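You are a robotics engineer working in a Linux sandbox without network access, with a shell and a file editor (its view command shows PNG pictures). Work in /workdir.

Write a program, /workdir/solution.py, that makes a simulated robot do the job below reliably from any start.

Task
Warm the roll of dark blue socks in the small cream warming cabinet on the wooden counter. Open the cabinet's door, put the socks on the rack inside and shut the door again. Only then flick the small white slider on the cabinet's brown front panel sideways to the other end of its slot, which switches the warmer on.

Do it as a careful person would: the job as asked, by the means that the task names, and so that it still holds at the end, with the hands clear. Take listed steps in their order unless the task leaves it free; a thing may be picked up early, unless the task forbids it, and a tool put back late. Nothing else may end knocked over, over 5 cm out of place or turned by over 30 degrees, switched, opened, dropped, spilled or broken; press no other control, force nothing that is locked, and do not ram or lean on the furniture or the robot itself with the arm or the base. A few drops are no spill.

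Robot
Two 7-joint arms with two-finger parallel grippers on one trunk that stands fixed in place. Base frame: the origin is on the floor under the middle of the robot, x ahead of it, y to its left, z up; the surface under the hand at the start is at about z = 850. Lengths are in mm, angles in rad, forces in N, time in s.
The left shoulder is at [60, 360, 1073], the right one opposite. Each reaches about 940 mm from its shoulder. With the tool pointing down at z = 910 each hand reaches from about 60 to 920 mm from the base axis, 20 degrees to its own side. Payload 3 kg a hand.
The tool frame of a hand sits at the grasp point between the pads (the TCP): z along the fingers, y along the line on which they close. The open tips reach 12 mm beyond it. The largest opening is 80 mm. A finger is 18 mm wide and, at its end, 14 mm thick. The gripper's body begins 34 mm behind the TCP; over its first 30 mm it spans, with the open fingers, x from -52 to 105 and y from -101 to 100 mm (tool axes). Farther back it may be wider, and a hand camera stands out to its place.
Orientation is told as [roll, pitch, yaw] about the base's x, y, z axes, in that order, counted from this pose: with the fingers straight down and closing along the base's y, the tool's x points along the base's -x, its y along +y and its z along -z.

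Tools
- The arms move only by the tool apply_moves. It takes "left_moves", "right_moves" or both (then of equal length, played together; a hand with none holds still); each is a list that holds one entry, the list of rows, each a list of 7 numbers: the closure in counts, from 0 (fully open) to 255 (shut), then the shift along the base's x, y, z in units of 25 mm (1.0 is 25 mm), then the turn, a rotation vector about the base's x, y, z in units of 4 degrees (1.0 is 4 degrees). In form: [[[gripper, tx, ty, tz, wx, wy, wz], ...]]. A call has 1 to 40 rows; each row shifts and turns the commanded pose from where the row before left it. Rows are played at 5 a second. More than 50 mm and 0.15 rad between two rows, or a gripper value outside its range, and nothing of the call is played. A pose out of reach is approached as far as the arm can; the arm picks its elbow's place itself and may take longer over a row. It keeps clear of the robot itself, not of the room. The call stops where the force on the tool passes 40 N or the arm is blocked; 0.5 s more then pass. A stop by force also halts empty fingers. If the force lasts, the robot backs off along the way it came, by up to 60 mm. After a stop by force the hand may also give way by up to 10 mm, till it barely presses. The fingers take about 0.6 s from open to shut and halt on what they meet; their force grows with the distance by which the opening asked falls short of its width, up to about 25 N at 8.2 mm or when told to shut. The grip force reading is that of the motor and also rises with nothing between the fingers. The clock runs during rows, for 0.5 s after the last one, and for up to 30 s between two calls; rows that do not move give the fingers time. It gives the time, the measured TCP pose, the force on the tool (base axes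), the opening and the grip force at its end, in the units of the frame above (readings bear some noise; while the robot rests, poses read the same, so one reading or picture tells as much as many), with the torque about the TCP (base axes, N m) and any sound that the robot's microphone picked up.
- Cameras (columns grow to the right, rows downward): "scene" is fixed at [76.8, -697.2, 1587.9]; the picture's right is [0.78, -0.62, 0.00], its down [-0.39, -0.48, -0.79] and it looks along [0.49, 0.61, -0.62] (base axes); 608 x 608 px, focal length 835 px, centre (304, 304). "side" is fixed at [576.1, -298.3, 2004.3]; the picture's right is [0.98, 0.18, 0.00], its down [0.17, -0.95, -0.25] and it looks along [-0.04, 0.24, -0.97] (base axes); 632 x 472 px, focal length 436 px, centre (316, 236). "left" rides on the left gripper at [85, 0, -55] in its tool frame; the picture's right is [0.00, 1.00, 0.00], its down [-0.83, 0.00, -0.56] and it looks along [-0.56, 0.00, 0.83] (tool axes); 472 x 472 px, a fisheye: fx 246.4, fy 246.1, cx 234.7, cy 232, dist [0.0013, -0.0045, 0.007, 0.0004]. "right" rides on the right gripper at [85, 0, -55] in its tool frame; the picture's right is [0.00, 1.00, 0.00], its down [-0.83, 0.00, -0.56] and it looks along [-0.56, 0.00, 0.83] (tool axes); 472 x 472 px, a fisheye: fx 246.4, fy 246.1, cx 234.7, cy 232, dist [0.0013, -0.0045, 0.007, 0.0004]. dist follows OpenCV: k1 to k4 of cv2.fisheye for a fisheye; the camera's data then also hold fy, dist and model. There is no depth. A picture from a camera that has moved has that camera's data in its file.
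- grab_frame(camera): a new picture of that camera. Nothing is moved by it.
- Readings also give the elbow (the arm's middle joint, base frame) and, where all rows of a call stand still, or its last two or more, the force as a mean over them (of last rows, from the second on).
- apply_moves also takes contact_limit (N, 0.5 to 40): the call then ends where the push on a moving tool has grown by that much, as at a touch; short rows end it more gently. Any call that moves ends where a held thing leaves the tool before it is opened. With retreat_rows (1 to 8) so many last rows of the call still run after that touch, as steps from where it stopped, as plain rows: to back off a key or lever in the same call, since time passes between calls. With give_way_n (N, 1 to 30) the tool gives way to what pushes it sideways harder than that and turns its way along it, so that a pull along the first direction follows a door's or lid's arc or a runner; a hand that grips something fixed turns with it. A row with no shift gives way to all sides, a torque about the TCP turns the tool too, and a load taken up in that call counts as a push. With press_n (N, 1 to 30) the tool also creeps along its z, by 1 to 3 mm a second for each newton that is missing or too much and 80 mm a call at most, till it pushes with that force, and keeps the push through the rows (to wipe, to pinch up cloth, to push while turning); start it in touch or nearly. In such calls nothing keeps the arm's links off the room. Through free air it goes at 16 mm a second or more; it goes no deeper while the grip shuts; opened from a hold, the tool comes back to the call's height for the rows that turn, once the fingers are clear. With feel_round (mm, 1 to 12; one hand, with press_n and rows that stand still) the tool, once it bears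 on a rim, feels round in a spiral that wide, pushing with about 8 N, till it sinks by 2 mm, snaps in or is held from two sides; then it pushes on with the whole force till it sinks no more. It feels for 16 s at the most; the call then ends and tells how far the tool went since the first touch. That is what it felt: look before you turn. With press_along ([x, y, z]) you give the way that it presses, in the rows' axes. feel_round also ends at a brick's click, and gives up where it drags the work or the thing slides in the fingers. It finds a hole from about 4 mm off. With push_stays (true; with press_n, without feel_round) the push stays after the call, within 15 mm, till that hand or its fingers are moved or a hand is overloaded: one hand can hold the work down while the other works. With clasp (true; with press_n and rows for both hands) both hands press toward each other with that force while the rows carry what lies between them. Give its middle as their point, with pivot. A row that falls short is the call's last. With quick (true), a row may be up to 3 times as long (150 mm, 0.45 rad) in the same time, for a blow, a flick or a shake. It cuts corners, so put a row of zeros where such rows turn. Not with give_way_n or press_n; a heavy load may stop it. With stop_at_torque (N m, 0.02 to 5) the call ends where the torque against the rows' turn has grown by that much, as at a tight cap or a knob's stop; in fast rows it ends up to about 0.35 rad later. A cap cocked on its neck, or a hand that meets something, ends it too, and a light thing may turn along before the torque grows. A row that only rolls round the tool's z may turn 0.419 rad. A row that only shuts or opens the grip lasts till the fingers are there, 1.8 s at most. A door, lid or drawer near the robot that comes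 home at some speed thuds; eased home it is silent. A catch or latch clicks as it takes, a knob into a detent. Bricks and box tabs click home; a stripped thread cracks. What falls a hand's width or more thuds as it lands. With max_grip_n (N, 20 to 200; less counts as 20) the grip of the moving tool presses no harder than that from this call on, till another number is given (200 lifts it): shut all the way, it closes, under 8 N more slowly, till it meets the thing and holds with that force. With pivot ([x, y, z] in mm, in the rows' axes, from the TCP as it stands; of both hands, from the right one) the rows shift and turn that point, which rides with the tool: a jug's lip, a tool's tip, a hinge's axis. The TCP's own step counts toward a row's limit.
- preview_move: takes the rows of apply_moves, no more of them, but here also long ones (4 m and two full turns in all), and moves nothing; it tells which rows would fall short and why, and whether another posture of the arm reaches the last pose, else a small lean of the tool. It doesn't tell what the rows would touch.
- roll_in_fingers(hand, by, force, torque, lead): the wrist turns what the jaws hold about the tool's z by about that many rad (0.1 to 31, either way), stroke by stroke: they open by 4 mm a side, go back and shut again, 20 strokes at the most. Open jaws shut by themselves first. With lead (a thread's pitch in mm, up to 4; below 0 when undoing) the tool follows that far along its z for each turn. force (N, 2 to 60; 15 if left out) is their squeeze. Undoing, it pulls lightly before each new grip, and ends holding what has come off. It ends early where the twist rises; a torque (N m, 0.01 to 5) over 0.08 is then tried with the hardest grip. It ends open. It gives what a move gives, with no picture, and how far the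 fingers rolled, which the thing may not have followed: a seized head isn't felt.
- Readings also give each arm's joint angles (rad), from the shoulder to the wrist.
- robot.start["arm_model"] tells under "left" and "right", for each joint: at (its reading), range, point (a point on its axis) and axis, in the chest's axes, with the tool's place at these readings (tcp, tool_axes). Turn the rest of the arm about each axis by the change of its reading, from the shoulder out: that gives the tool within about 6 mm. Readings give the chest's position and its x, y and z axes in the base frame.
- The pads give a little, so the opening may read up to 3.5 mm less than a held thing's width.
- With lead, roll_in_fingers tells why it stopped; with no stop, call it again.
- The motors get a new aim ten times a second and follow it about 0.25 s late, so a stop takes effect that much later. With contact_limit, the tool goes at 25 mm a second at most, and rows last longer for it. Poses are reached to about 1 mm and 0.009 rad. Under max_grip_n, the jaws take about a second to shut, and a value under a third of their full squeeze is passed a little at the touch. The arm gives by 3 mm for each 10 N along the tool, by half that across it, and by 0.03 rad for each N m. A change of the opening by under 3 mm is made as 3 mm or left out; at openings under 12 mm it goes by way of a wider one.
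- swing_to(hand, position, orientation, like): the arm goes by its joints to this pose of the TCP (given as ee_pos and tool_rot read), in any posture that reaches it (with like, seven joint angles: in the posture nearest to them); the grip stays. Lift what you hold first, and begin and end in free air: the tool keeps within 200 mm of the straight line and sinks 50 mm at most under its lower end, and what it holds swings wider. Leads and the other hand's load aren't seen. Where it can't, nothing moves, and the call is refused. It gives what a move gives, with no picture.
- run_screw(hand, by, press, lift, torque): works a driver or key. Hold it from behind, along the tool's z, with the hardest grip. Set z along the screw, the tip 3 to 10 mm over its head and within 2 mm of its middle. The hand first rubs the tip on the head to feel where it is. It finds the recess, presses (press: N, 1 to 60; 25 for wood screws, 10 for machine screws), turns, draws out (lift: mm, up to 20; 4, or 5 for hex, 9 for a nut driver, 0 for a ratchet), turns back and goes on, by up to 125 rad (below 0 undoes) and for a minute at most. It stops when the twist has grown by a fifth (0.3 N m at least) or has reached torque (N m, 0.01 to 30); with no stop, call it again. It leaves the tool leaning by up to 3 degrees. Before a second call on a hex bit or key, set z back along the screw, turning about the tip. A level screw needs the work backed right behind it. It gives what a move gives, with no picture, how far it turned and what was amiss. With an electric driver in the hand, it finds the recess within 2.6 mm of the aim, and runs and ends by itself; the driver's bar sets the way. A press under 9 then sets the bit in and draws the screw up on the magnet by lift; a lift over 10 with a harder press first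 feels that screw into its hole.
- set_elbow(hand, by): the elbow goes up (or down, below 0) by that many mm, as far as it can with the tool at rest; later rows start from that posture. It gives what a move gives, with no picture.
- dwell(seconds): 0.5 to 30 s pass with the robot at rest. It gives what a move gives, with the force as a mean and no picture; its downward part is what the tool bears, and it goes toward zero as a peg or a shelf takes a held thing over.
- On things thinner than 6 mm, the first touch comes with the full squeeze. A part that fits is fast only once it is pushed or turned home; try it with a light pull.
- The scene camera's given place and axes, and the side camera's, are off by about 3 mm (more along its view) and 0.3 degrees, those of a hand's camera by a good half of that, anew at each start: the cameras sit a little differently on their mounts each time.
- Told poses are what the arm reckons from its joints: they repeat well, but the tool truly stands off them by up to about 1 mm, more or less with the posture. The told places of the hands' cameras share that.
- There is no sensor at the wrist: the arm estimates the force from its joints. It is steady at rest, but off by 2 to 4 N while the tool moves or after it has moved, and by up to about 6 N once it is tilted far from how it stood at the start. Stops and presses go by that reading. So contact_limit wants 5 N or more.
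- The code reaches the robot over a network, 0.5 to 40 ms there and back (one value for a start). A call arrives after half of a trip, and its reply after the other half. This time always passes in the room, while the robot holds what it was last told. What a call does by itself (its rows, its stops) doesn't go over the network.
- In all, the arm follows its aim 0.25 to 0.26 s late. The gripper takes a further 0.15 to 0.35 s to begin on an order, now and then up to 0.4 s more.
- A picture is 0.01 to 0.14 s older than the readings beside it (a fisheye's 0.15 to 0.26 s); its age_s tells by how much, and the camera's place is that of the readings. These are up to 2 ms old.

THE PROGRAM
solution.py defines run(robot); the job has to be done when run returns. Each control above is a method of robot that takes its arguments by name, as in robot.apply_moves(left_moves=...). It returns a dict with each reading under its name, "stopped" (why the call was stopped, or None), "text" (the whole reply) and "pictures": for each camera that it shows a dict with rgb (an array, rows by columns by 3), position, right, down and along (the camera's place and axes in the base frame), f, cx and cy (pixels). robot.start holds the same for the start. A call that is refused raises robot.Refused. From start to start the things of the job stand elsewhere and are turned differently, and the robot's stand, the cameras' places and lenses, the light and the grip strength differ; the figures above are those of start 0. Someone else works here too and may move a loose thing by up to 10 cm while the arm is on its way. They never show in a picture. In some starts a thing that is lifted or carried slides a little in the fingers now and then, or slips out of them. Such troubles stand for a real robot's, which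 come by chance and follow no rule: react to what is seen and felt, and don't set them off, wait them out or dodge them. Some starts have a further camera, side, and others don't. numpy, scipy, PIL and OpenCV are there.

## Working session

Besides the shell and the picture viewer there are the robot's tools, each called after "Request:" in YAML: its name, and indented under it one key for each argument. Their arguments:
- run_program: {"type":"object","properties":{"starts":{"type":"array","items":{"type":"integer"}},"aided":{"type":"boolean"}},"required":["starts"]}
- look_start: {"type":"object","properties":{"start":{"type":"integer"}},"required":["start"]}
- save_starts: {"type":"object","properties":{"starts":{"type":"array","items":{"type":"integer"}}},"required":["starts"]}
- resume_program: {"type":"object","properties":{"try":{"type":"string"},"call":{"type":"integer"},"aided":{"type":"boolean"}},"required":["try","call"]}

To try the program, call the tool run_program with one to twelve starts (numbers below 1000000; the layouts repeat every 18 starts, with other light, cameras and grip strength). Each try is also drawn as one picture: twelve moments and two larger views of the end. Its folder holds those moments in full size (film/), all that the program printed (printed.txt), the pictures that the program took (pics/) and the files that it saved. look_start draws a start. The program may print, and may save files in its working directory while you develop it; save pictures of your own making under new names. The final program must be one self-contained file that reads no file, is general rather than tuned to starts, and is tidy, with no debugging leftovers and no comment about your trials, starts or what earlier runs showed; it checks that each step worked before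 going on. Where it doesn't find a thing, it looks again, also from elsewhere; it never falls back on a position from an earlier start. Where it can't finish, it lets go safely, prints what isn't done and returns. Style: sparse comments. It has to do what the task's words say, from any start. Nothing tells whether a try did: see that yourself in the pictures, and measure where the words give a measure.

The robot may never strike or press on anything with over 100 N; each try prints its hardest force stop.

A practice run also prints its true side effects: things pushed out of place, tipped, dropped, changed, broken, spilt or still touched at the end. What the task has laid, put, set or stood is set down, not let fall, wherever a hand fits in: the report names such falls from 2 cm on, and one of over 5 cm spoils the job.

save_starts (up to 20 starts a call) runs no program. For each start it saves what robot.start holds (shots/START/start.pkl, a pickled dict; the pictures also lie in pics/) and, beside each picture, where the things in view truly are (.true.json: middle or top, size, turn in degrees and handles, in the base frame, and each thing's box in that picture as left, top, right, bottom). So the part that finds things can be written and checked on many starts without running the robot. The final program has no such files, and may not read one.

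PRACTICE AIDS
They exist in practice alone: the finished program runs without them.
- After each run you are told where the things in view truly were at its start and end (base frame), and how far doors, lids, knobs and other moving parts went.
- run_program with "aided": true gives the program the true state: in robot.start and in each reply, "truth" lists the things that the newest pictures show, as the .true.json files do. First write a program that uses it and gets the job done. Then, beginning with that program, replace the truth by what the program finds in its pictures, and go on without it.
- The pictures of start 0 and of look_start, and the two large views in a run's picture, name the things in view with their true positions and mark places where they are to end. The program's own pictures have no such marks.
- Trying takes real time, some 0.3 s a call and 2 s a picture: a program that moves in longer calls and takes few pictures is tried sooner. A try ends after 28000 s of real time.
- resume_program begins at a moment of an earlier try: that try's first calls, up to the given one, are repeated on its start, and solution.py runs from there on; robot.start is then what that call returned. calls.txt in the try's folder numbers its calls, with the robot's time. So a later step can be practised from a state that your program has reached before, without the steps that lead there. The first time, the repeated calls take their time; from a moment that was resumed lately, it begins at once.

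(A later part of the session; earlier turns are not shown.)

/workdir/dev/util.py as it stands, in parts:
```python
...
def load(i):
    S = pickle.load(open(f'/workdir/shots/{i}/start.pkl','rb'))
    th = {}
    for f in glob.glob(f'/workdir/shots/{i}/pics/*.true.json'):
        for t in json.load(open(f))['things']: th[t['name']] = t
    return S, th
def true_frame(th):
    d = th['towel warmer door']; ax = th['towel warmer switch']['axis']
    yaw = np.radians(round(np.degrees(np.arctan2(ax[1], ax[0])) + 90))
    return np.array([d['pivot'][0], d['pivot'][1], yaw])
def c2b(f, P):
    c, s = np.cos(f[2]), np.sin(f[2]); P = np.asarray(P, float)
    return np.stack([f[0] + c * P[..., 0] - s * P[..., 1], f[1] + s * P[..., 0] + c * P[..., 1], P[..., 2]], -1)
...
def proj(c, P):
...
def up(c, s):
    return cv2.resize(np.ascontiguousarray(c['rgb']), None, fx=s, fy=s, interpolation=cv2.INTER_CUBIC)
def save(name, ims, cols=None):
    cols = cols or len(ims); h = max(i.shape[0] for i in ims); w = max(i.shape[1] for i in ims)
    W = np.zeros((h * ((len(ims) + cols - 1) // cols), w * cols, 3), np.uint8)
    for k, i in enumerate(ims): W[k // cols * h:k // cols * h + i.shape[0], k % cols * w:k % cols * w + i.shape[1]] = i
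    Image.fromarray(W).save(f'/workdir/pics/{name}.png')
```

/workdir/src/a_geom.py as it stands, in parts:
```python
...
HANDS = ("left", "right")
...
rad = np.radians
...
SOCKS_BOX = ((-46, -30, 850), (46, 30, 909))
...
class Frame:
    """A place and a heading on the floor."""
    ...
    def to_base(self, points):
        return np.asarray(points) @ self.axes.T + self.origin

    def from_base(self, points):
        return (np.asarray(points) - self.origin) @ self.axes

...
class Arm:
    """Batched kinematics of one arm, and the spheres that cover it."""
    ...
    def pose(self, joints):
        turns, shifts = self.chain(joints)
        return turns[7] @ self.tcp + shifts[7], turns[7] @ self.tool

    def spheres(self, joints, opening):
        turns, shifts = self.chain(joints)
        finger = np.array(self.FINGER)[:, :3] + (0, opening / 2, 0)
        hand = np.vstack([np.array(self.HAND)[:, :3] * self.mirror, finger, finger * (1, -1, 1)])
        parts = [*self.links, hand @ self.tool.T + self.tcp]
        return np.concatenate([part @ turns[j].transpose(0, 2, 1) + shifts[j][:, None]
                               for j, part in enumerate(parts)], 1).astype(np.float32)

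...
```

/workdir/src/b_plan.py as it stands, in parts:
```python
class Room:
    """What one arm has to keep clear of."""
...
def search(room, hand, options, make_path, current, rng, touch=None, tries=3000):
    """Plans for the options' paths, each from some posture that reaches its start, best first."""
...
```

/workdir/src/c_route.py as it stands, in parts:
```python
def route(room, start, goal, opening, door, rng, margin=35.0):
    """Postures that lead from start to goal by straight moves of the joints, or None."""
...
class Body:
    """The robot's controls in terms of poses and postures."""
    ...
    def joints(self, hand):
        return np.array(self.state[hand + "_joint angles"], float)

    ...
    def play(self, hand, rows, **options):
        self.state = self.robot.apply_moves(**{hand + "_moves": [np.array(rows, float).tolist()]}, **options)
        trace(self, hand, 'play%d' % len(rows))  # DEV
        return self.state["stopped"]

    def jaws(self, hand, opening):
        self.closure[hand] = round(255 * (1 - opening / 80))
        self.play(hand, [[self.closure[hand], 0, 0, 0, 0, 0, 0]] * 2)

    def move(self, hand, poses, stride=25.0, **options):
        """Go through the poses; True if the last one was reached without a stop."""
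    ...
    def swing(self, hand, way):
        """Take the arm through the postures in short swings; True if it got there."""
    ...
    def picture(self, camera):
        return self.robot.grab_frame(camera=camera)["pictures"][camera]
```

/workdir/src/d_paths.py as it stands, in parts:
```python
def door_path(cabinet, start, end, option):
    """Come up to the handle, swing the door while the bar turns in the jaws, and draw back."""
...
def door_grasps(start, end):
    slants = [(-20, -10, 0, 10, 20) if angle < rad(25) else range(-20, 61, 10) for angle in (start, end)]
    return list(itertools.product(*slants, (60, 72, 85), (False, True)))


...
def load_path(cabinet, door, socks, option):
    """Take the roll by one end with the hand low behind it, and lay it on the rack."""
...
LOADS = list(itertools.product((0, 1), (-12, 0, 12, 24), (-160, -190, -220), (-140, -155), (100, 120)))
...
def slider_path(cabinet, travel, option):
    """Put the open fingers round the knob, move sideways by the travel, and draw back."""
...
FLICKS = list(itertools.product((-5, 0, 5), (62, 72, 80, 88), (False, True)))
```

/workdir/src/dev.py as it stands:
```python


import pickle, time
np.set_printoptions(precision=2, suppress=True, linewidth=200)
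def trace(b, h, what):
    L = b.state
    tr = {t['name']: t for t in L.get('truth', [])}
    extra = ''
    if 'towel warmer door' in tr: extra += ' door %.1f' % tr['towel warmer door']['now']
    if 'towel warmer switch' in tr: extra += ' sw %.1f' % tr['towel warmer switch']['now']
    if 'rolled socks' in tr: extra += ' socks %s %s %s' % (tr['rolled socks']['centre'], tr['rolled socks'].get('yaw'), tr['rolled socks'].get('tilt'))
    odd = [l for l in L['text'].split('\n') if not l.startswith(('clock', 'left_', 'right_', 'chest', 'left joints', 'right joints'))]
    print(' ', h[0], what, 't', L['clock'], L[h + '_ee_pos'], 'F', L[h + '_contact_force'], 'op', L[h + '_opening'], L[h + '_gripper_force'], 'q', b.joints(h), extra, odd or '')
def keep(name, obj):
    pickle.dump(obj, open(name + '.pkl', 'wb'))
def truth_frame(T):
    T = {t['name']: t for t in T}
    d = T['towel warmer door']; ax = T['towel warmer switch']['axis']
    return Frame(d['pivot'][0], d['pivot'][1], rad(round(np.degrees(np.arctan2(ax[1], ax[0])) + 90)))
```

```bash
cd /workdir; cat > dev/e3.py <<'E'
def run(robot):
    b = Body(robot); rng = np.random.default_rng(0)
    cab = truth_frame(robot.start['truth'])
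    t = [t for t in robot.start['truth'] if t['name'] == 'rolled socks'][0]; socks = Frame(*t['centre'][:2], rad(t['yaw']))
    REST = np.array([-0.7, -0.5, 0, 2.2, 0, 1.4, 0])
    def room(h, **kw):
        o = HANDS[h == 'left']
        return Room(b.arms[h], cab, b.arms[o].spheres(b.joints(o), 80), **kw)
    def go(h, q, door, **kw):
        way = route(room(h, **kw), b.joints(h), q, 80, door, rng)
        return b.swing(h, way)
    def row(h, d=(0, 0, 0), n=1, **kw):
        b.play(h, [[b.closure[h], *(np.array(d) / 25 / n), 0, 0, 0]] * n, **kw)
    go('right', REST, 0)
    h = 'left'
    p = search(room(h), h, door_grasps(0, rad(90)), lambda o: door_path(cab, 0, rad(90), o), b.joints(h), rng, 'handle')[0]
    print('DOOR', p.option, p.quality)
    b.jaws(h, 34)
    go(h, p.joints[0], 0)
    keep('pre', b.picture(h))
    b.move(h, p.path[1:3], contact_limit=12)
    b.jaws(h, 0)
    print('SEMANTICS')
    row(h, (0, 0, -3)); row(h, n=2); row(h, n=2); row(h, n=2); row(h, (0, 0, 0.2)); row(h, (0, 0, 2.8)); row(h, n=2)
    print('PULL')
    for _ in range(5): row(h, (-1.5, 0, 0))
    arc = p.path[3:-3]
    b.move(h, arc, stride=20)
    b.jaws(h, 34)
    b.move(h, p.path[-2:])
    keep('post', b.picture(h))
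    go(h, REST, rad(90))
    h = 'right'; door = rad(90)
    p = search(room(h, hollow=True), h, LOADS, lambda o: load_path(cab, door, socks, o), b.joints(h), rng, 'socks')[0]
    print('LOAD', p.option, p.quality, p.joints[0])
    go(h, p.joints[0], door, loose=[(socks, SOCKS_BOX)])
    keep('s0', b.picture(h))
    b.move(h, p.path[1:4], contact_limit=8)
    keep('s1', b.picture(h))
    b.jaws(h, 0)
    b.move(h, p.path[4:5], stride=12)
    keep('s2', b.picture(h))
    b.move(h, p.path[5:14], stride=15)
    keep('s3', b.picture(h))
    b.move(h, p.path[14:21], stride=12, contact_limit=12)
    b.move(h, p.path[21:22], stride=4, contact_limit=6)
    keep('s4', b.picture(h))
    b.jaws(h, 80)
    b.move(h, p.path[23:], stride=15)
    keep('s5', b.picture(h))
    go(h, REST, door, hollow=True)
    h = 'left'
    p = search(room(h), h, door_grasps(door, 0), lambda o: door_path(cab, door, 0, o), b.joints(h), rng, 'handle')[0]
    print('SHUT', p.option, p.quality)
    go(h, p.joints[0], door)
    keep('c0', b.picture(h))
    b.move(h, p.path[1:3], contact_limit=12)
    b.jaws(h, 0)
    b.move(h, p.path[3:-4], stride=20)
    P, Q = b.pose(h); E = p.path[-4][0]
    for s in (0.5, 0.7, 0.8, 0.9, 1.0, 1.05, 1.1):
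        b.move(h, [(P + s * (E - P), Q)], stride=5)
    b.jaws(h, 34)
    b.move(h, p.path[-2:])
    keep('c1', b.picture(h))
    p = search(room(h), h, FLICKS, lambda o: slider_path(cab, -14, o), b.joints(h), rng, 'slider', tries=1000)[0]
    print('FLICK', p.option, p.quality)
    b.jaws(h, 30)
    go(h, p.joints[0], 0)
    keep('f0', b.picture(h))
    b.move(h, p.path[1:3], contact_limit=8)
    keep('f1', b.picture(h))
    for k in range(14): row(h, (0, -2, 0))
    keep('f2', b.picture(h))
    row(h, (0, 8, 0))
    b.move(h, p.path[-2:])
    keep('f3', b.picture(h))
E
cat src/a_geom.py src/b_plan.py src/c_route.py src/d_paths.py src/dev.py dev/e3.py > solution.py
```

```text
(no output)
```

Request:
run_program:
  starts: [0]
  aided: true

```text
start 0: the program ran to its end; ended at 148 s after 100 calls; force stops 8, the hardest at 52 N; side effects: none; picture: runs/004_start0/film.png
truly, at the start (base frame, mm): towel warmer door middle [740.0, 84.0, 971.0], turned to 0.0 degrees (shut 0.0, open 105.0); rolled socks middle [643.0, -358.0, 880.0], turned 108.0 degrees; towel warmer switch middle [725.0, -103.0, 960.0], slid to 0.0 (shut 0.0, open 14.0); green hot towel middle [663.0, -513.0, 853.0], its own corners [[591.0, -424.0, 853.0], [575.0, -580.0, 853.0], [731.0, -599.0, 853.0], [747.0, -442.0, 853.0]], 100% lying open
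truly, at the end (base frame, mm): towel warmer door middle [710.0, 79.0, 971.0], turned to 16.5 degrees (shut 0.0, open 105.0); rolled socks middle [734.0, -35.0, 880.0], turned 92.0 degrees; towel warmer rack top [879.0, 83.0, 878.0], turned -88.0 degrees; towel warmer switch middle [746.0, -111.0, 960.0], slid to 0.0 (shut 0.0, open 14.0); towel warmer middle [882.0, 43.0, 965.0], turned -88.0 degrees; green hot towel middle [663.0, -513.0, 853.0], its own corners [[591.0, -424.0, 853.0], [575.0, -580.0, 853.0], [731.0, -599.0, 853.0], [747.0, -442.0, 853.0]], 100% lying open; battery charger middle [923.0, -420.0, 874.0], turned -90.0 degrees; towel warmer cord middle [1044.0, -213.0, 868.0]; towel warmer plug middle [1087.0, -250.0, 950.0], turned -90.0 degrees; rechargeable battery middle [840.0, -520.0, 874.0], turned -180.0 degrees
truly, parts that move: towel warmer door turns from 0 (shut) to 105 (open) degrees: 0 at the start, 0 to 89.7 on the way, 16.5 at the end; towel warmer switch slides from 0 (shut) to 14 (open) mm: 0 at the start, 0 to 0 on the way, 0 at the end; hall door turns from 0 (shut) to 88 (open) degrees: 0 at the start, 0 to 0 on the way, 0 at the end
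1.8] op 30.1 0.0 q [-1.42 -1.35  1.85  1.7   0.71  0.25 -2.4 ]  door 16.4 sw 0.0 socks [734.0, -35.0, 880.0] 92.0 0 ['stops so far: 8, the hardest at 52 N']
  l play1 t 139.7 [671.6, -118.4, 983.1] F [0.9, -0.7, -1.9] op 30.1 0.0 q [-1.42 -1.36  1.84  1.69  0.7   0.26 -2.4 ]  door 16.4 sw 0.0 socks [734.0, -35.0, 880.0] 92.0 0 ['stops so far: 8, the hardest at 52 N']
  l play1 t 140.5 [670.8, -120.9, 983.0] F [0.3, -0.6, -2.7] op 30.1 0.1 q [-1.42 -1.36  1.84  1.68  0.7   0.26 -2.39]  door 16.4 sw 0.0 socks [734.0, -35.0, 880.0] 92.0 0 ['stops so far: 8, the hardest at 52 N']
  l play1 t 141.2 [671.3, -123.0, 983.3] F [0.8, -0.3, -4.0] op 30.1 0.0 q [-1.42 -1.36  1.84  1.67  0.7   0.27 -2.38]  door 16.4 sw 0.0 socks [734.0, -35.0, 880.0] 92.0 0 ['stops so far: 8, the hardest at 52 N']
  l play1 t 142.0 [671.5, -124.2, 983.3] F [0.3, -0.3, -3.6] op 30.1 0.1 q [-1.42 -1.37  1.84  1.67  0.7   0.27 -2.38]  door 16.4 sw 0.0 socks [734.0, -35.0, 880.0] 92.0 0 ['stops so far: 8, the hardest at 52 N']
  l play1 t 142.7 [671.1, -126.6, 983.5] F [1.4, -0.8, -4.1] op 30.1 0.0 q [-1.42 -1.37  1.84  1.66  0.69  0.28 -2.38]  door 16.4 sw 0.0 socks [734.0, -35.0, 880.0] 92.0 0 ['stops so far: 8, the hardest at 52 N']
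  l play1 t 143.5 [671.1, -128.1, 983.5] F [1.5, -0.4, -4.1] op 30.1 0.1 q [-1.42 -1.37  1.84  1.66  0.69  0.28 -2.37]  door 16.4 sw 0.0 socks [734.0, -35.0, 880.0] 92.0 0 ['stops so far: 8, the hardest at 52 N']
  l play1 t 144.2 [671.2, -130.4, 983.5] F [0.8, -1.0, -3.6] op 30.1 0.0 q [-1.42 -1.38  1.83  1.65  0.69  0.29 -2.37]  door 16.4 sw 0.0 socks [734.0, -35.0, 880.0] 92.0 0 ['stops so far: 8, the hardest at 52 N']
  l play1 t 145.0 [670.8, -132.4, 983.4] F [0.5, -1.1, -2.6] op 30.1 0.0 q [-1.42 -1.38  1.83  1.64  0.69  0.29 -2.36]  door 16.4 sw 0.0 socks [734.0, -35.0, 880.0] 92.0 0 ['stops so far: 8, the hardest at 52 N']
  l play1 t 145.7 [671.3, -134.2, 982.7] F [0.6, -1.0, -2.5] op 30.1 0.1 q [-1.43 -1.38  1.83  1.64  0.69  0.3  -2.36]  door 16.4 sw 0.0 socks [734.0, -35.0, 880.0] 92.0 0 ['stops so far: 8, the hardest at 52 N']
  l play1 t 146.5 [670.9, -127.1, 982.9] F [0.8, -1.9, -2.0] op 30.1 0.2 q [-1.42 -1.37  1.84  1.66  0.69  0.28 -2.37]  door 16.4 sw 0.0 socks [734.0, -35.0, 880.0] 92.0 0 ['stops so far: 8, the hardest at 52 N']
  l play3 t 147.7 [658.6, -128.7, 990.2] F [2.3, -0.6, -1.8] op 30.1 0.0 q [-1.38 -1.35  1.83  1.7   0.67  0.28 -2.37]  door 16.5 sw 0.0 socks [734.0, -35.0, 880.0] 92.0 0 ['stops so far: 8, the hardest at 52 N']
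```

```bash
cd /workdir; grep -v swing runs/004_start0/printed.txt | head -50 | sed 's/ q \[[^]]*\]//; s/socks \[643.0, -358.0, 880.0\] 108.0 0//' | cut -c1-330; cat > dev/show.py <<'E'
import sys
exec(open('/workdir/dev/util.py').read())
d=sys.argv[1]; ims=[]
for n in sys.argv[2:]:
    c=pickle.load(open(f'/workdir/runs/{d}/{n}.pkl','rb')); im=up(c,1); cv2.putText(im,n,(5,20),0,0.7,(255,255,0),2); ims.append(im)
save('ov',ims,min(4,len(ims)))
E
python3 dev/show.py 004_start0 s0 s1 s2 s3 s4 s5 c0 c1
```

```text
DOOR (10, 40, 60, True) 1.0071651245060886
  l play2 t 6.9 [467.3, 259.8, 1121.8] F [0.0, -0.1, -1.3] op 33.9 0.1  door 0.0 sw 0.0  
  l play4 t 16.2 [699.6, -32.1, 971.3] F [-0.5, -1.0, -3.0] op 33.9 0.1  door 0.0 sw 0.0  
  l play2 t 17.5 [699.6, -32.2, 971.3] F [-0.3, -1.6, -3.1] op 9.9 25.0  door 0.0 sw 0.0  
SEMANTICS
  l play1 t 18.2 [699.6, -32.2, 971.3] F [-0.4, -0.5, 3.2] op 9.9 24.7  door 0.0 sw 0.0  
  l play2 t 19.2 [699.7, -32.2, 971.3] F [-0.3, -0.6, 3.1] op 9.9 25.5  door 0.0 sw 0.0  
  l play2 t 20.1 [699.7, -32.2, 971.3] F [-0.3, -0.6, 3.3] op 9.9 24.7  door 0.0 sw 0.0  
  l play2 t 21.1 [699.7, -32.2, 971.3] F [-0.3, -0.5, 3.2] op 9.9 25.8  door 0.0 sw 0.0  
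  l play1 t 21.9 [699.7, -32.2, 971.3] F [-0.3, -0.6, 3.1] op 9.9 24.9  door 0.0 sw 0.0  
  l play1 t 22.6 [699.7, -32.2, 971.3] F [-0.3, -1.1, -2.1] op 9.9 24.5  door 0.0 sw 0.0  
  l play2 t 23.6 [699.6, -32.2, 971.3] F [-0.3, -1.0, -2.8] op 9.9 24.3  door 0.0 sw 0.0  
PULL
  l play1 t 24.3 [699.2, -32.2, 971.3] F [3.0, -1.6, -2.5] op 9.9 25.0  door 0.1 sw 0.0  
  l play1 t 25.1 [697.1, -31.8, 971.2] F [3.9, -1.6, -2.3] op 9.9 25.1  door 0.5 sw 0.0  
  l play1 t 25.8 [695.4, -31.5, 971.1] F [3.3, 1.4, -1.7] op 9.9 24.5  door 0.9 sw 0.0  
  l play1 t 26.5 [693.6, -31.2, 971.3] F [3.0, 1.9, -2.3] op 9.9 25.9  door 1.2 sw 0.0  
  l play1 t 27.3 [692.0, -31.4, 971.4] F [2.7, 2.2, -2.2] op 9.9 24.9  door 1.6 sw 0.0  
  l play26 t 33.2 [460.3, 270.4, 971.4] F [-2.7, -3.2, -4.4] op 9.9 24.4  door 89.7 sw 0.0  
  l play2 t 34.6 [461.3, 269.6, 971.4] F [-0.2, -4.0, -4.2] op 33.9 0.0  door 89.6 sw 0.0  
  l play3 t 35.8 [431.5, 307.1, 997.9] F [2.5, -3.0, -3.9] op 33.9 0.1  door 89.6 sw 0.0  
LOAD (1, 0, -160, -140, 120) 0.728056640625 [-0.01  0.27  0.4   2.1  -1.12  1.23 -0.85]
  r play6 t 59.1 [634.3, -332.0, 882.9] F [1.9, -2.0, 2.4] op 80.0 0.1  door 89.6 sw 0.0  
  r play2 t 61.0 [634.3, -331.9, 883.2] F [2.1, -2.2, 2.2] op 41.9 22.0  door 89.6 sw 0.0 socks [643.0, -359.0, 880.0] 108.0 0 
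  r play4 t 62.3 [635.3, -332.9, 922.8] F [1.0, -1.0, 0.3] op 41.9 21.8  door 89.6 sw 0.0 socks [644.0, -360.0, 919.0] 108.0 0 
  r play40 t 70.9 [614.1, 49.9, 923.1] F [1.7, -1.6, 0.9] op 41.9 21.6  door 89.6 sw 0.0 socks [643.0, 49.0, 920.0] 177.0 0 
  r play2 t 71.9 [613.9, 77.8, 923.0] F [1.1, -3.0, 0.9] op 41.9 22.0  door 89.6 sw 0.0 socks [643.0, 78.0, 919.0] -180.0 0 
  r play21 t 74.1 [653.6, 81.6, 923.7] F [0.9, -1.8, 3.1] op 0.0 18.5  door 89.6 sw 0.0 socks [668.0, 82.0, 880.0] -180.0 0 ['stopped in row 4 (right hand): the held thing left the tool; the commanded pose is now the measured one']
  r play40 t 78.5 [720.2, 88.8, 919.2] F [-0.4, -0.6, 2.3] op 0.0 18.4  door 89.6 sw 0.0 socks [687.0, 84.0, 879.0] -180.0 1 ["stopped in row 19 (right hand): the force on the tool changed by as much as was asked; the commanded pose now lies on the row's line, as far along as the tool got"]
  r play2 t 80.3 [720.9, 89.0, 918.5] F [1.2, -1.2, 1.5] op 80.0 0.1  door 89.6 sw 0.0 socks [688.0, 84.0, 878.0] 179.0 1 
  r play29 t 81.7 [757.9, 91.1, 921.3] F [-0.5, -1.3, 3.8] op 80.0 0.1  door 89.6 sw 0.0 socks [708.0, 86.0, 879.0] 180.0 0 ['stops so far: 1, the hardest at 40 N', 'stopped in row 5 (right hand): the force on the tool passed its limit at 40 N (the readings are from after the stop); the commanded pose is now the measured one']
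SHUT (0, -20, 60, False) 1.0055844327457035
  l play4 t 105.3 [462.3, 269.2, 971.0] F [-0.4, -1.6, -4.4] op 33.9 0.1  door 89.6 sw 0.0 socks [610.0, 13.0, 881.0] 120.0 19 ['stops so far: 1, the hardest at 40 N']
  l play2 t 106.7 [462.2, 269.3, 971.0] F [-1.1, -1.7, -4.5] op 9.9 25.6  door 89.6 sw 0.0 socks [610.0, 13.0, 881.0] 120.0 19 ['stops so far: 1, the hardest at 40 N']
  l play24 t 112.4 [644.1, -20.1, 969.9] F [-4.6, -0.3, -1.1] op 0.0 19.4  door 15.6 sw 0.0 socks [714.0, -26.0, 881.0] 138.0 19 ['stops so far: 2, the hardest at 52 N', 'stopped in row 24 (left hand): the force on the tool passed its limit at 52 N (the readings are from after the stop); the commanded pose is now the measured on
  l play6 t 114.1 [661.5, -25.3, 970.5] F [-31.0, 5.3, -3.5] op 0.0 19.3  door 12.0 sw 0.0 socks [722.0, -27.0, 881.0] 138.0 20 ['stops so far: 2, the hardest at 52 N']
  l play5 t 115.2 [658.6, -26.5, 968.4] F [-15.4, 0.2, -3.9] op 0.0 19.5  door 12.8 sw 0.0 socks [722.0, -29.0, 881.0] 137.0 19 ['stops so far: 3, the hardest at 52 N', 'stopped in row 3 (left hand): the force on the tool passed its limit at 50 N (the readings are from after the stop); the commanded pose is now the measured one'
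  l play7 t 116.6 [660.0, -29.1, 967.3] F [-14.6, 2.0, -3.4] op 0.0 19.5  door 12.8 sw 0.0 socks [724.0, -31.0, 881.0] 136.0 19 ['stops so far: 4, the hardest at 52 N', 'stopped in row 5 (left hand): the force on the tool passed its limit at 47 N (the readings are from after the stop); the commanded pose is now the measured one'
  l play7 t 118.2 [670.8, -30.0, 969.6] F [-8.8, 1.8, -2.7] op 0.0 19.8  door 10.5 sw 0.0 socks [730.0, -38.0, 881.0] 101.0 15 ['stops so far: 5, the hardest at 52 N', 'stopped in row 6 (left hand): the force on the tool passed its limit at 50 N (the readings are from after the stop); the commanded pose is now the measured one']
  l play6 t 120.1 [674.1, -35.3, 967.7] F [-12.7, 0.0, -1.6] op 0.0 19.0  door 9.9 sw 0.0 socks [732.0, -36.0, 881.0] 99.0 16 ['stops so far: 6, the hardest at 52 N', 'stopped in row 6 (left hand): the force on the tool passed its limit at 47 N (the readings are from after the stop); the commanded pose is now the measured one']
  l play6 t 121.6 [675.5, -35.3, 968.2] F [-12.7, -0.2, -2.4] op 0.0 19.8  door 9.8 sw 0.0 socks [733.0, -35.0, 881.0] 99.0 16 ['stops so far: 7, the hardest at 52 N', 'stopped in row 5 (left hand): the force on the tool passed its limit at 47 N (the readings are from after the stop); the commanded pose is now the measured one']
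  l play7 t 123.1 [679.9, -37.2, 969.4] F [-8.0, -1.1, 1.6] op 0.0 19.5  door 11.0 sw 0.0 socks [741.0, -39.0, 881.0] 97.0 15 ['stops so far: 8, the hardest at 52 N', 'stopped in row 5 (left hand): the force on the tool passed its limit at 47 N (the readings are from after the stop); the commanded pose is now the measured one']
  l play2 t 124.9 [673.8, -44.7, 968.4] F [-9.6, -10.1, -1.5] op 31.4 0.0  door 10.8 sw 0.0 socks [742.0, -38.0, 881.0] 96.0 15 ['stops so far: 8, the hardest at 52 N']
  l play4 t 126.2 [664.2, -7.8, 998.0] F [1.4, -1.6, -2.9] op 33.9 0.2  door 15.6 sw 0.0 socks [736.0, -24.0, 880.0] 90.0 5 ['stops so far: 8, the hardest at 52 N']
FLICK (5, 62, True) 1.0110173727915734
  l play2 t 127.7 [664.0, -7.6, 998.1] F [1.3, -1.0, -2.7] op 30.1 0.1  door 15.7 sw 0.0 socks [736.0, -24.0, 880.0] 90.0 5 ['stops so far: 8, the hardest at 52 N']
  l play3 t 135.2 [671.0, -107.1, 982.6] F [0.4, -2.4, -1.2] op 30.1 0.1  door 16.3 sw 0.0 socks [734.0, -35.0, 880.0] 92.0 0 ['stops so far: 8, the hardest at 52 N', "stopped in row 2 (left hand): the force on the tool changed by as much as was asked; the commanded pose now lies on the row's line, as far along as the tool got"]
  l play1 t 136.0 [670.9, -108.4, 983.0] F [0.2, -2.1, -1.7] op 30.1 0.1  door 16.3 sw 0.0 socks [734.0, -35.0, 880.0] 92.0 0 ['stops so far: 8, the hardest at 52 N']
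  l play1 t 136.7 [670.9, -110.4, 983.0] F [0.6, -3.1, -1.5] op 30.1 0.0  door 16.3 sw 0.0 socks [734.0, -35.0, 880.0] 92.0 0 ['stops so far: 8, the hardest at 52 N']
  l play1 t 137.5 [671.1, -113.0, 983.4] F [1.0, -2.6, -1.7] op 30.1 0.0  door 16.4 sw 0.0 socks [734.0, -35.0, 880.0] 92.0 0 ['stops so far: 8, the hardest at 52 N']
```

View /workdir/pics/ov.png

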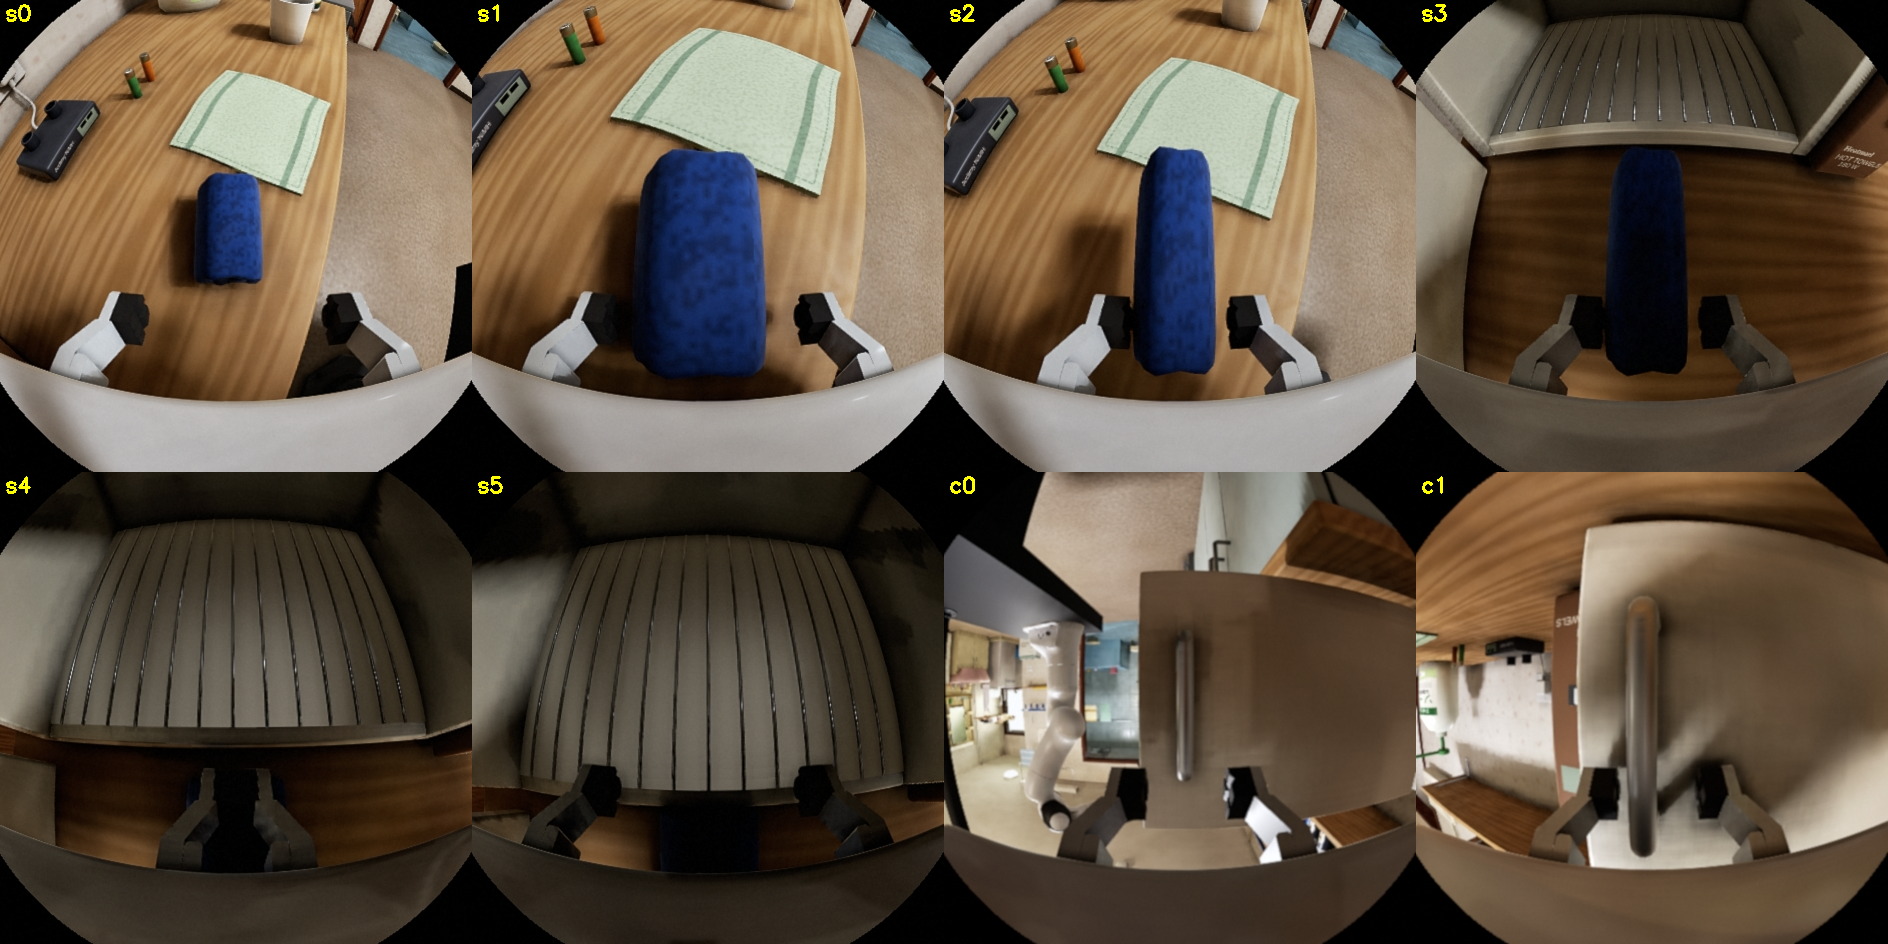

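```bash
cd /workdir; cat > dev/t7.py <<'E'
exec(open('dev/util.py').read())
def ortho(c,f,u=0.0,s=3):
    v,z=np.meshgrid(np.arange(-230,-400,-1/s),np.arange(1090,845,-1/s))
    uv=proj(c,c2b(f,np.stack([np.full_like(v,u),v,z],-1))).astype(np.float32)
    im=cv2.remap(np.ascontiguousarray(c['rgb']),uv[...,0],uv[...,1],cv2.INTER_CUBIC)
    for vv in range(-240,-400,-20): x=int((-230-vv)*s); cv2.line(im,(x,0),(x,12),(255,255,0)); cv2.putText(im,str(-vv),(x-14,26),0,0.4,(255,255,0))
    for zz in range(860,1090,20): y=int((1090-zz)*s); cv2.line(im,(0,y),(12,y),(255,255,0)); cv2.putText(im,str(zz),(14,y+4),0,0.4,(255,255,0))
    return im
ims=[ortho(pickle.load(open('runs/004_start0/pre.pkl','rb')),[732,238,0]), ortho(pickle.load(open('runs/003_start0/in2.pkl','rb')),[731.5,236.3,0])]
for i,cam in [(4,'scene'),(17,'right')]:
    S,th=load(i); ims.append(ortho(S['pictures'][cam],true_frame(th)))
save('ov',ims,4)
E
python3 dev/t7.py
```

```text
(no output)
```

View /workdir/pics/ov.png

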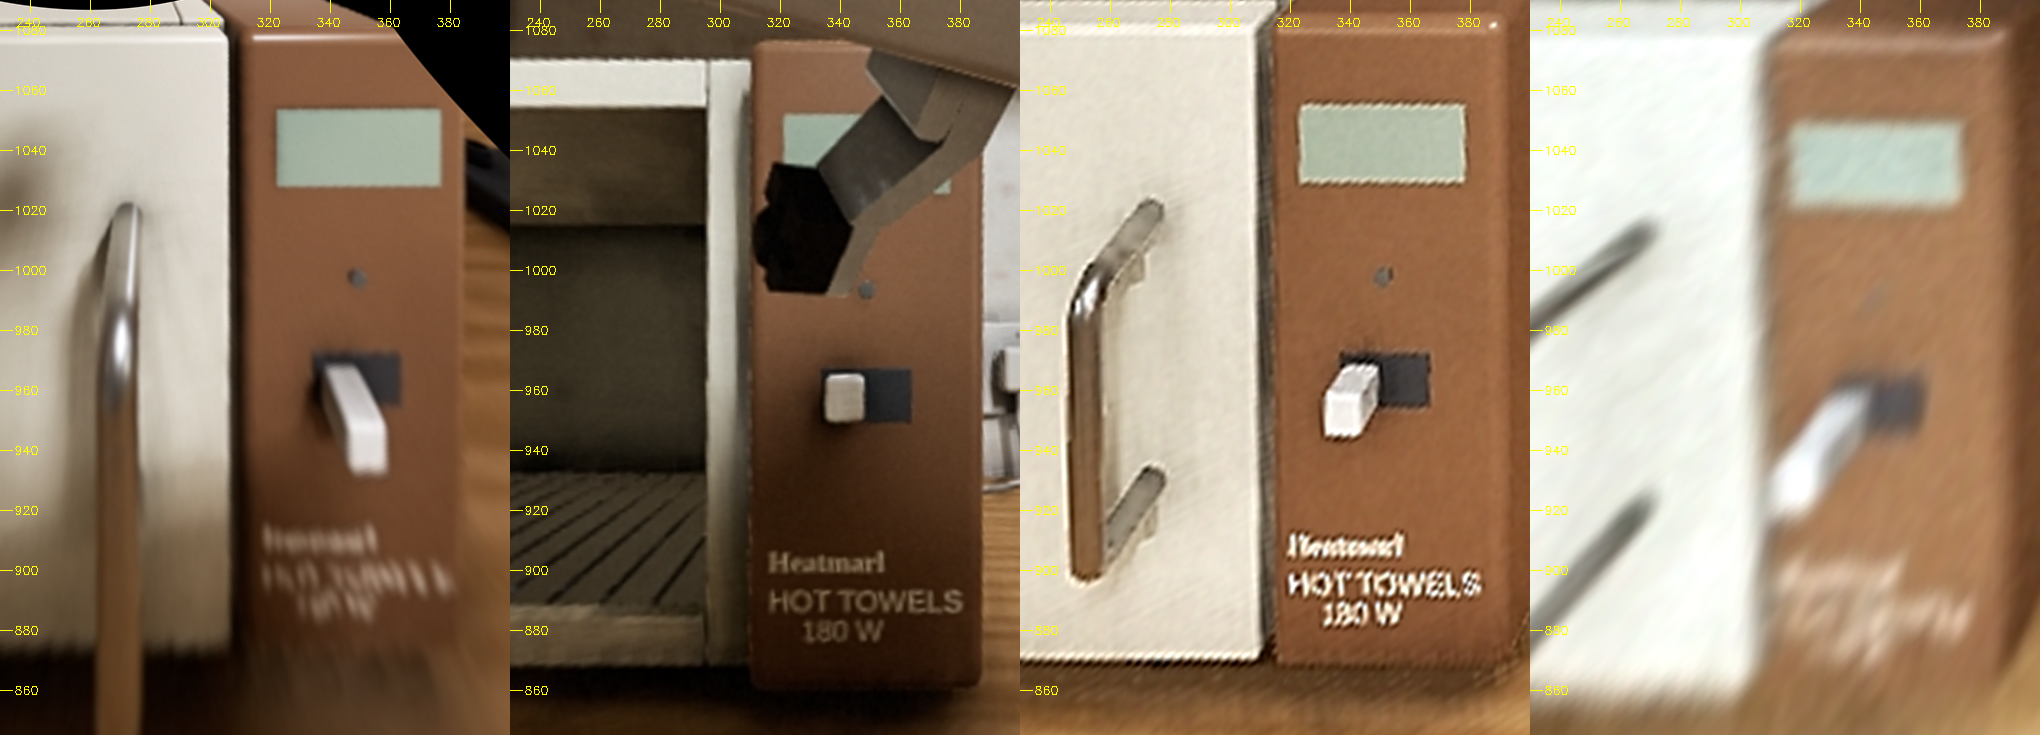

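Request:
save_starts:
  starts: [18,19,20,21,22,23,24,25,26,27,28,29,30,31,32,33,34,35]

```text
shots/18: start.pkl, pics/000_scene.true.json, pics/000_right.true.json, pics/000_left.true.json, pics/000_side.true.json
shots/19: start.pkl, pics/000_scene.true.json, pics/000_right.true.json, pics/000_left.true.json, pics/000_side.true.json
shots/20: start.pkl, pics/000_scene.true.json, pics/000_right.true.json, pics/000_left.true.json, pics/000_side.true.json
shots/21: start.pkl, pics/000_scene.true.json, pics/000_right.true.json, pics/000_left.true.json, pics/000_side.true.json
shots/22: start.pkl, pics/000_scene.true.json, pics/000_right.true.json, pics/000_left.true.json, pics/000_side.true.json
shots/23: start.pkl, pics/000_scene.true.json, pics/000_right.true.json, pics/000_left.true.json, pics/000_side.true.json
shots/24: start.pkl, pics/000_scene.true.json, pics/000_right.true.json, pics/000_left.true.json, pics/000_side.true.json
shots/25: start.pkl, pics/000_scene.true.json, pics/000_right.true.json, pics/000_left.true.json, pics/000_side.true.json
shots/26: start.pkl, pics/000_scene.true.json, pics/000_right.true.json, pics/000_left.true.json, pics/000_side.true.json
shots/27: start.pkl, pics/000_scene.true.json, pics/000_right.true.json, pics/000_left.true.json, pics/000_side.true.json
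shots/28: start.pkl, pics/000_scene.true.json, pics/000_right.true.json, pics/000_left.true.json, pics/000_side.true.json
shots/29: start.pkl, pics/000_scene.true.json, pics/000_right.true.json, pics/000_left.true.json, pics/000_side.true.json
shots/30: start.pkl, pics/000_scene.true.json, pics/000_right.true.json, pics/000_left.true.json, pics/000_side.true.json
shots/31: start.pkl, pics/000_scene.true.json, pics/000_right.true.json, pics/000_left.true.json, pics/000_side.true.json
shots/32: start.pkl, pics/000_scene.true.json, pics/000_right.true.json, pics/000_left.true.json, pics/000_side.true.json
shots/33: start.pkl, pics/000_scene.true.json, pics/000_right.true.json, pics/000_left.true.json, pics/000_side.true.json
shots/34: start.pkl, pics/000_scene.true.json, pics/000_right.true.json, pics/000_left.true.json, pics/000_side.true.json
shots/35: start.pkl, pics/000_scene.true.json, pics/000_right.true.json, pics/000_left.true.json, pics/000_side.true.json
```

Request:
save_starts:
  starts: [36,37,38,39,40,41,42,43,44,45,46,47,48,49,50,51,52,53]

```text
shots/36: start.pkl, pics/000_scene.true.json, pics/000_right.true.json, pics/000_left.true.json, pics/000_side.true.json
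shots/37: start.pkl, pics/000_scene.true.json, pics/000_right.true.json, pics/000_left.true.json, pics/000_side.true.json
shots/38: start.pkl, pics/000_scene.true.json, pics/000_right.true.json, pics/000_left.true.json, pics/000_side.true.json
shots/39: start.pkl, pics/000_scene.true.json, pics/000_right.true.json, pics/000_left.true.json, pics/000_side.true.json
shots/40: start.pkl, pics/000_scene.true.json, pics/000_right.true.json, pics/000_left.true.json, pics/000_side.true.json
shots/41: start.pkl, pics/000_scene.true.json, pics/000_right.true.json, pics/000_left.true.json, pics/000_side.true.json
shots/42: start.pkl, pics/000_scene.true.json, pics/000_right.true.json, pics/000_left.true.json, pics/000_side.true.json
shots/43: start.pkl, pics/000_scene.true.json, pics/000_right.true.json, pics/000_left.true.json, pics/000_side.true.json
shots/44: start.pkl, pics/000_scene.true.json, pics/000_right.true.json, pics/000_left.true.json, pics/000_side.true.json
shots/45: start.pkl, pics/000_scene.true.json, pics/000_right.true.json, pics/000_left.true.json, pics/000_side.true.json
shots/46: start.pkl, pics/000_scene.true.json, pics/000_right.true.json, pics/000_left.true.json, pics/000_side.true.json
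shots/47: start.pkl, pics/000_scene.true.json, pics/000_right.true.json, pics/000_left.true.json, pics/000_side.true.json
shots/48: start.pkl, pics/000_scene.true.json, pics/000_right.true.json, pics/000_left.true.json, pics/000_side.true.json
shots/49: start.pkl, pics/000_scene.true.json, pics/000_right.true.json, pics/000_left.true.json, pics/000_side.true.json
shots/50: start.pkl, pics/000_scene.true.json, pics/000_right.true.json, pics/000_left.true.json, pics/000_side.true.json
shots/51: start.pkl, pics/000_scene.true.json, pics/000_right.true.json, pics/000_left.true.json, pics/000_side.true.json
shots/52: start.pkl, pics/000_scene.true.json, pics/000_right.true.json, pics/000_left.true.json, pics/000_side.true.json
shots/53: start.pkl, pics/000_scene.true.json, pics/000_right.true.json, pics/000_left.true.json, pics/000_side.true.json
```

```bash
cd /workdir; ls src dev shots | head -100 | tr '\n' ' '; cat > src/e_view.py <<'E'


class View:
    """A picture with its camera, and the spheres of the robot that may hide things in it."""

    def __init__(self, picture, centres, radii):
        self.data, self.eye = picture, np.array(picture["position"], float)
        self.axes = np.array([picture["right"], picture["down"], picture["along"]], float)
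        self.fisheye = picture.get("model") == "fisheye"
        self.rgb = np.asarray(picture["rgb"], np.float32)
        self.log = np.log(cv2.GaussianBlur(self.rgb, (0, 0), 0.7) + 8)
        height, width = self.rgb.shape[:2]
        columns, rows = np.meshgrid(np.arange(width), np.arange(height))
        self.rays = self.ray(columns, rows).astype(np.float32)
        self.free = np.ones((height, width), bool)
        if self.fisheye:
            self.free = self.rays @ self.axes[2] > np.cos(1.0)
        for centre, radius in zip(centres - self.eye, radii):
            distance = np.linalg.norm(centre)
            if distance > radius + 16:
                self.free &= self.rays @ centre.astype(np.float32) < np.sqrt(distance ** 2 - (radius + 2) ** 2)
        self.free[[0, -1]] = self.free[:, [0, -1]] = False

    def bend(self, angle):
        return 1 + sum(k * angle ** (2 * n + 2) for n, k in enumerate(self.data["dist"]))

    def project(self, points):
        x, y, z = np.moveaxis((points - self.eye) @ self.axes.T, -1, 0)
        scale = 1 / np.maximum(z, 1e-3)
        if self.fisheye:
            radius = np.hypot(x, y) + 1e-9
            angle = np.arctan2(radius, z)
            scale = angle * self.bend(np.minimum(angle, 1.5)) / radius
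        data = self.data
        return np.stack([data["cx"] + data["f"] * x * scale, data["cy"] + data.get("fy", data["f"]) * y * scale], -1)

    def ray(self, column, row):
        data = self.data
        x, y = (column - data["cx"]) / data["f"], (row - data["cy"]) / data.get("fy", data["f"])
        z = np.ones_like(x)
        if self.fisheye:
            radius = angle = np.hypot(x, y) + 1e-9
            for _ in range(4):
                angle = radius / self.bend(angle)
            z = radius / np.tan(angle)
        rays = np.stack([x, y, z], -1) @ self.axes
        return rays / np.linalg.norm(rays, axis=-1, keepdims=True)

    @staticmethod
    def nearest(image, pixels):
        column = np.clip(np.rint(pixels[..., 0]), 0, image.shape[1] - 1).astype(int)
        return image[np.clip(np.rint(pixels[..., 1]), 0, image.shape[0] - 1).astype(int), column]

    @staticmethod
    def smooth(image, pixels):
        return ndimage.map_coordinates(image, [pixels[..., 1], pixels[..., 0]], order=1, mode="nearest")


def box_entry(eye, offsets, box):
    """The share of each offset after which its ray from the eye enters the box; inf if it misses."""
    low, high = ((np.array(corner) - eye) / np.where(offsets == 0, 1e-9, offsets) for corner in box)
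    enter, leave = np.minimum(low, high).max(-1), np.maximum(low, high).min(-1)
    return np.where((enter < leave) & (enter > 0), enter, np.inf)
E
cat > dev/common.py <<'E'
import time, sys, os
for f in sorted(os.listdir('/workdir/src')):
    if f[1] == '_' and f.endswith('.py'): exec(open(f'/workdir/src/{f}').read())
exec(open('/workdir/dev/util.py').read())
def start_views(S, cams=None):
    arms = {h: Arm(S, h) for h in HANDS}
    C = np.concatenate([arms[h].spheres(np.array(S[h + '_joint angles']), S[h + '_opening'])[0] for h in HANDS])
    Rr = np.concatenate([arms[h].radii for h in HANDS])
    return {n: View(p, C, Rr) for n, p in S['pictures'].items() if cams is None or n in cams}
E
cat > dev/t8.py <<'E'
exec(open('/workdir/dev/common.py').read())
import collections
st=collections.defaultdict(list)
def grid(*a): return np.array(list(itertools.product(*a)),float)
G={'door':(grid([0],[-40,-100,-160,-220],[900,970,1040]),(-1,0,0)),'top':(grid([50,120],[-40,-150,-260],[1080]),(0,0,1)),'left':(grid([60,200],[2],[900,1040]),(0,1,0)),
'panel':(grid([0],[-325,-375],[930,1000]),(-1,0,0)),'btop':(grid([30,120],[-350],[1080]),(0,0,1)),'bside':(grid([60,150],[-388],[900,970,1040]),(0,-1,0)),
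'disp':(grid([0],[-340,-356],[1039]),(-1,0,0)),'wood':(grid([-60,-140],[0,-100,-200,-300,-400],[850]),(0,0,1)),'floor':(grid([-300,-500],[0,-300,-600],[0]),(0,0,1)),
'wall':(grid([360],[-500,-700,200],[1000,1100]),(-1,0,0)),'hall':(grid([-100,-300],[880],[400,800]),(0,-1,0)),'cup':(grid([-170],[-50,-400,-600],[500,700]),(-1,0,0))}
ims=[]
for i in range(54):
    S,th=load(i); cab=Frame(*true_frame(th)); V=start_views(S)
    s=cab.from_base(th['rolled socks']['centre']) if 'rolled socks' in th else None
    if i>=18 and i<24: print(i,true_frame(th),s)
    for n,v in V.items():
        if i in(4,6) : ims.append((v.rgb*(0.35+0.65*v.free[...,None])).astype(np.uint8)[:472,:472])
        eye=cab.from_base(v.eye)
        GG=dict(G)
        if s is not None: GG['socks']=(np.array([s+[0,0,15]]),(0,0,1))
        for k,(P,nm) in GG.items():
            px=v.project(cab.to_base(P)); ok=v.nearest(v.free,px)&((eye-P)@nm>60)
            for b in (((2,-386,850),(266,0,1078)),((-180,-2000,0),(350,60,848)),((120,-2000,1335),(400,60,1360))): ok&=box_entry(eye,P-eye,b)>1
            if ok.any():
                c=np.median(v.nearest(v.log,px)[ok],0); st[k].append((c[0]-c[1],c[1]-c[2],c[1]))
for k,a in st.items():
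    a=np.array(a); print('%6s'%k,len(a),'rg',np.percentile(a[:,0],[2,20,50,80,98]).round(2),'gb',np.percentile(a[:,1],[2,20,50,80,98]).round(2),'G',(np.exp(np.percentile(a[:,2],[2,20,50,80,98]))-8).round(0))
save('ov',ims,4)
E
OMP_NUM_THREADS=1 python3 dev/t8.py
```

```text
dev: base.py body.py e1.py e2.py e3.py kin.py show.py t1.py t2.py t3.py t4.py t5.py t6.py t7.py util.py  shots: 0 1 10 11 12 13 14 15 16 17 18 19 2 20 21 22 23 24 25 26 27 28 29 3 30 31 32 33 34 35 36 37 38 39 4 40 41 42 43 44 45 46 47 48 49 5 50 51 52 53 6 7 8 9  src: a_geom.py b_plan.py c_route.py d_paths.py dev.py 18 [732. 238.   0.] [ -89. -596.  880.]
19 [969.    -66.     -0.785] [  68.589 -519.723  880.   ]
20 [ 969.    -279.      -0.785] [-118.794 -551.543  880.   ]
21 [732. 238.   0.] [  57. -499.  880.]
22 [561.     50.      0.785] [-104.652 -516.188  880.   ]
23 [732. 338.   0.] [ -37. -534.  880.]
  door 203 rg [-0.01  0.03  0.05  0.08  0.12] gb [0.04 0.07 0.1  0.13 0.19] G [126. 178. 202. 217. 254.]
   top 198 rg [-0.01  0.04  0.06  0.09  0.14] gb [0.02 0.07 0.1  0.13 0.19] G [104. 151. 173. 196. 226.]
 panel 198 rg [0.19 0.34 0.41 0.45 0.55] gb [0.27 0.37 0.44 0.51 0.67] G [ 28.  46.  61.  93. 148.]
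  btop 169 rg [0.14 0.34 0.41 0.52 0.72] gb [0.16 0.32 0.42 0.54 0.64] G [ 10.  22.  36.  62. 107.]
 bside 77 rg [0.33 0.41 0.48 0.53 0.58] gb [0.33 0.45 0.51 0.6  0.71] G [29. 37. 47. 61. 84.]
  disp 169 rg [-0.1  -0.06 -0.01  0.14  0.35] gb [0.07 0.15 0.23 0.32 0.45] G [ 53.  77. 102. 154. 204.]
  wood 214 rg [0.19 0.26 0.31 0.35 0.41] gb [0.39 0.45 0.48 0.52 0.6 ] G [ 75.  95. 121. 142. 178.]
 socks 186 rg [-0.62 -0.52 -0.46 -0.39 -0.28] gb [-0.81 -0.7  -0.66 -0.6  -0.52] G [13. 28. 46. 60. 90.]
 floor 206 rg [0.09 0.19 0.23 0.27 0.34] gb [0.11 0.23 0.29 0.36 0.45] G [ 22.  33.  43.  57. 167.]
  wall 132 rg [-0.01  0.04  0.07  0.1   0.17] gb [-0.    0.04  0.07  0.1   0.14] G [102. 128. 149. 173. 198.]
  hall 86 rg [0.35 0.58 0.65 0.71 0.79] gb [0.55 0.77 0.84 0.9  1.01] G [13. 20. 27. 41. 54.]
  left 33 rg [0.09 0.16 0.19 0.22 0.25] gb [0.13 0.2  0.25 0.28 0.3 ] G [ 72.  82.  91. 118. 136.]
```

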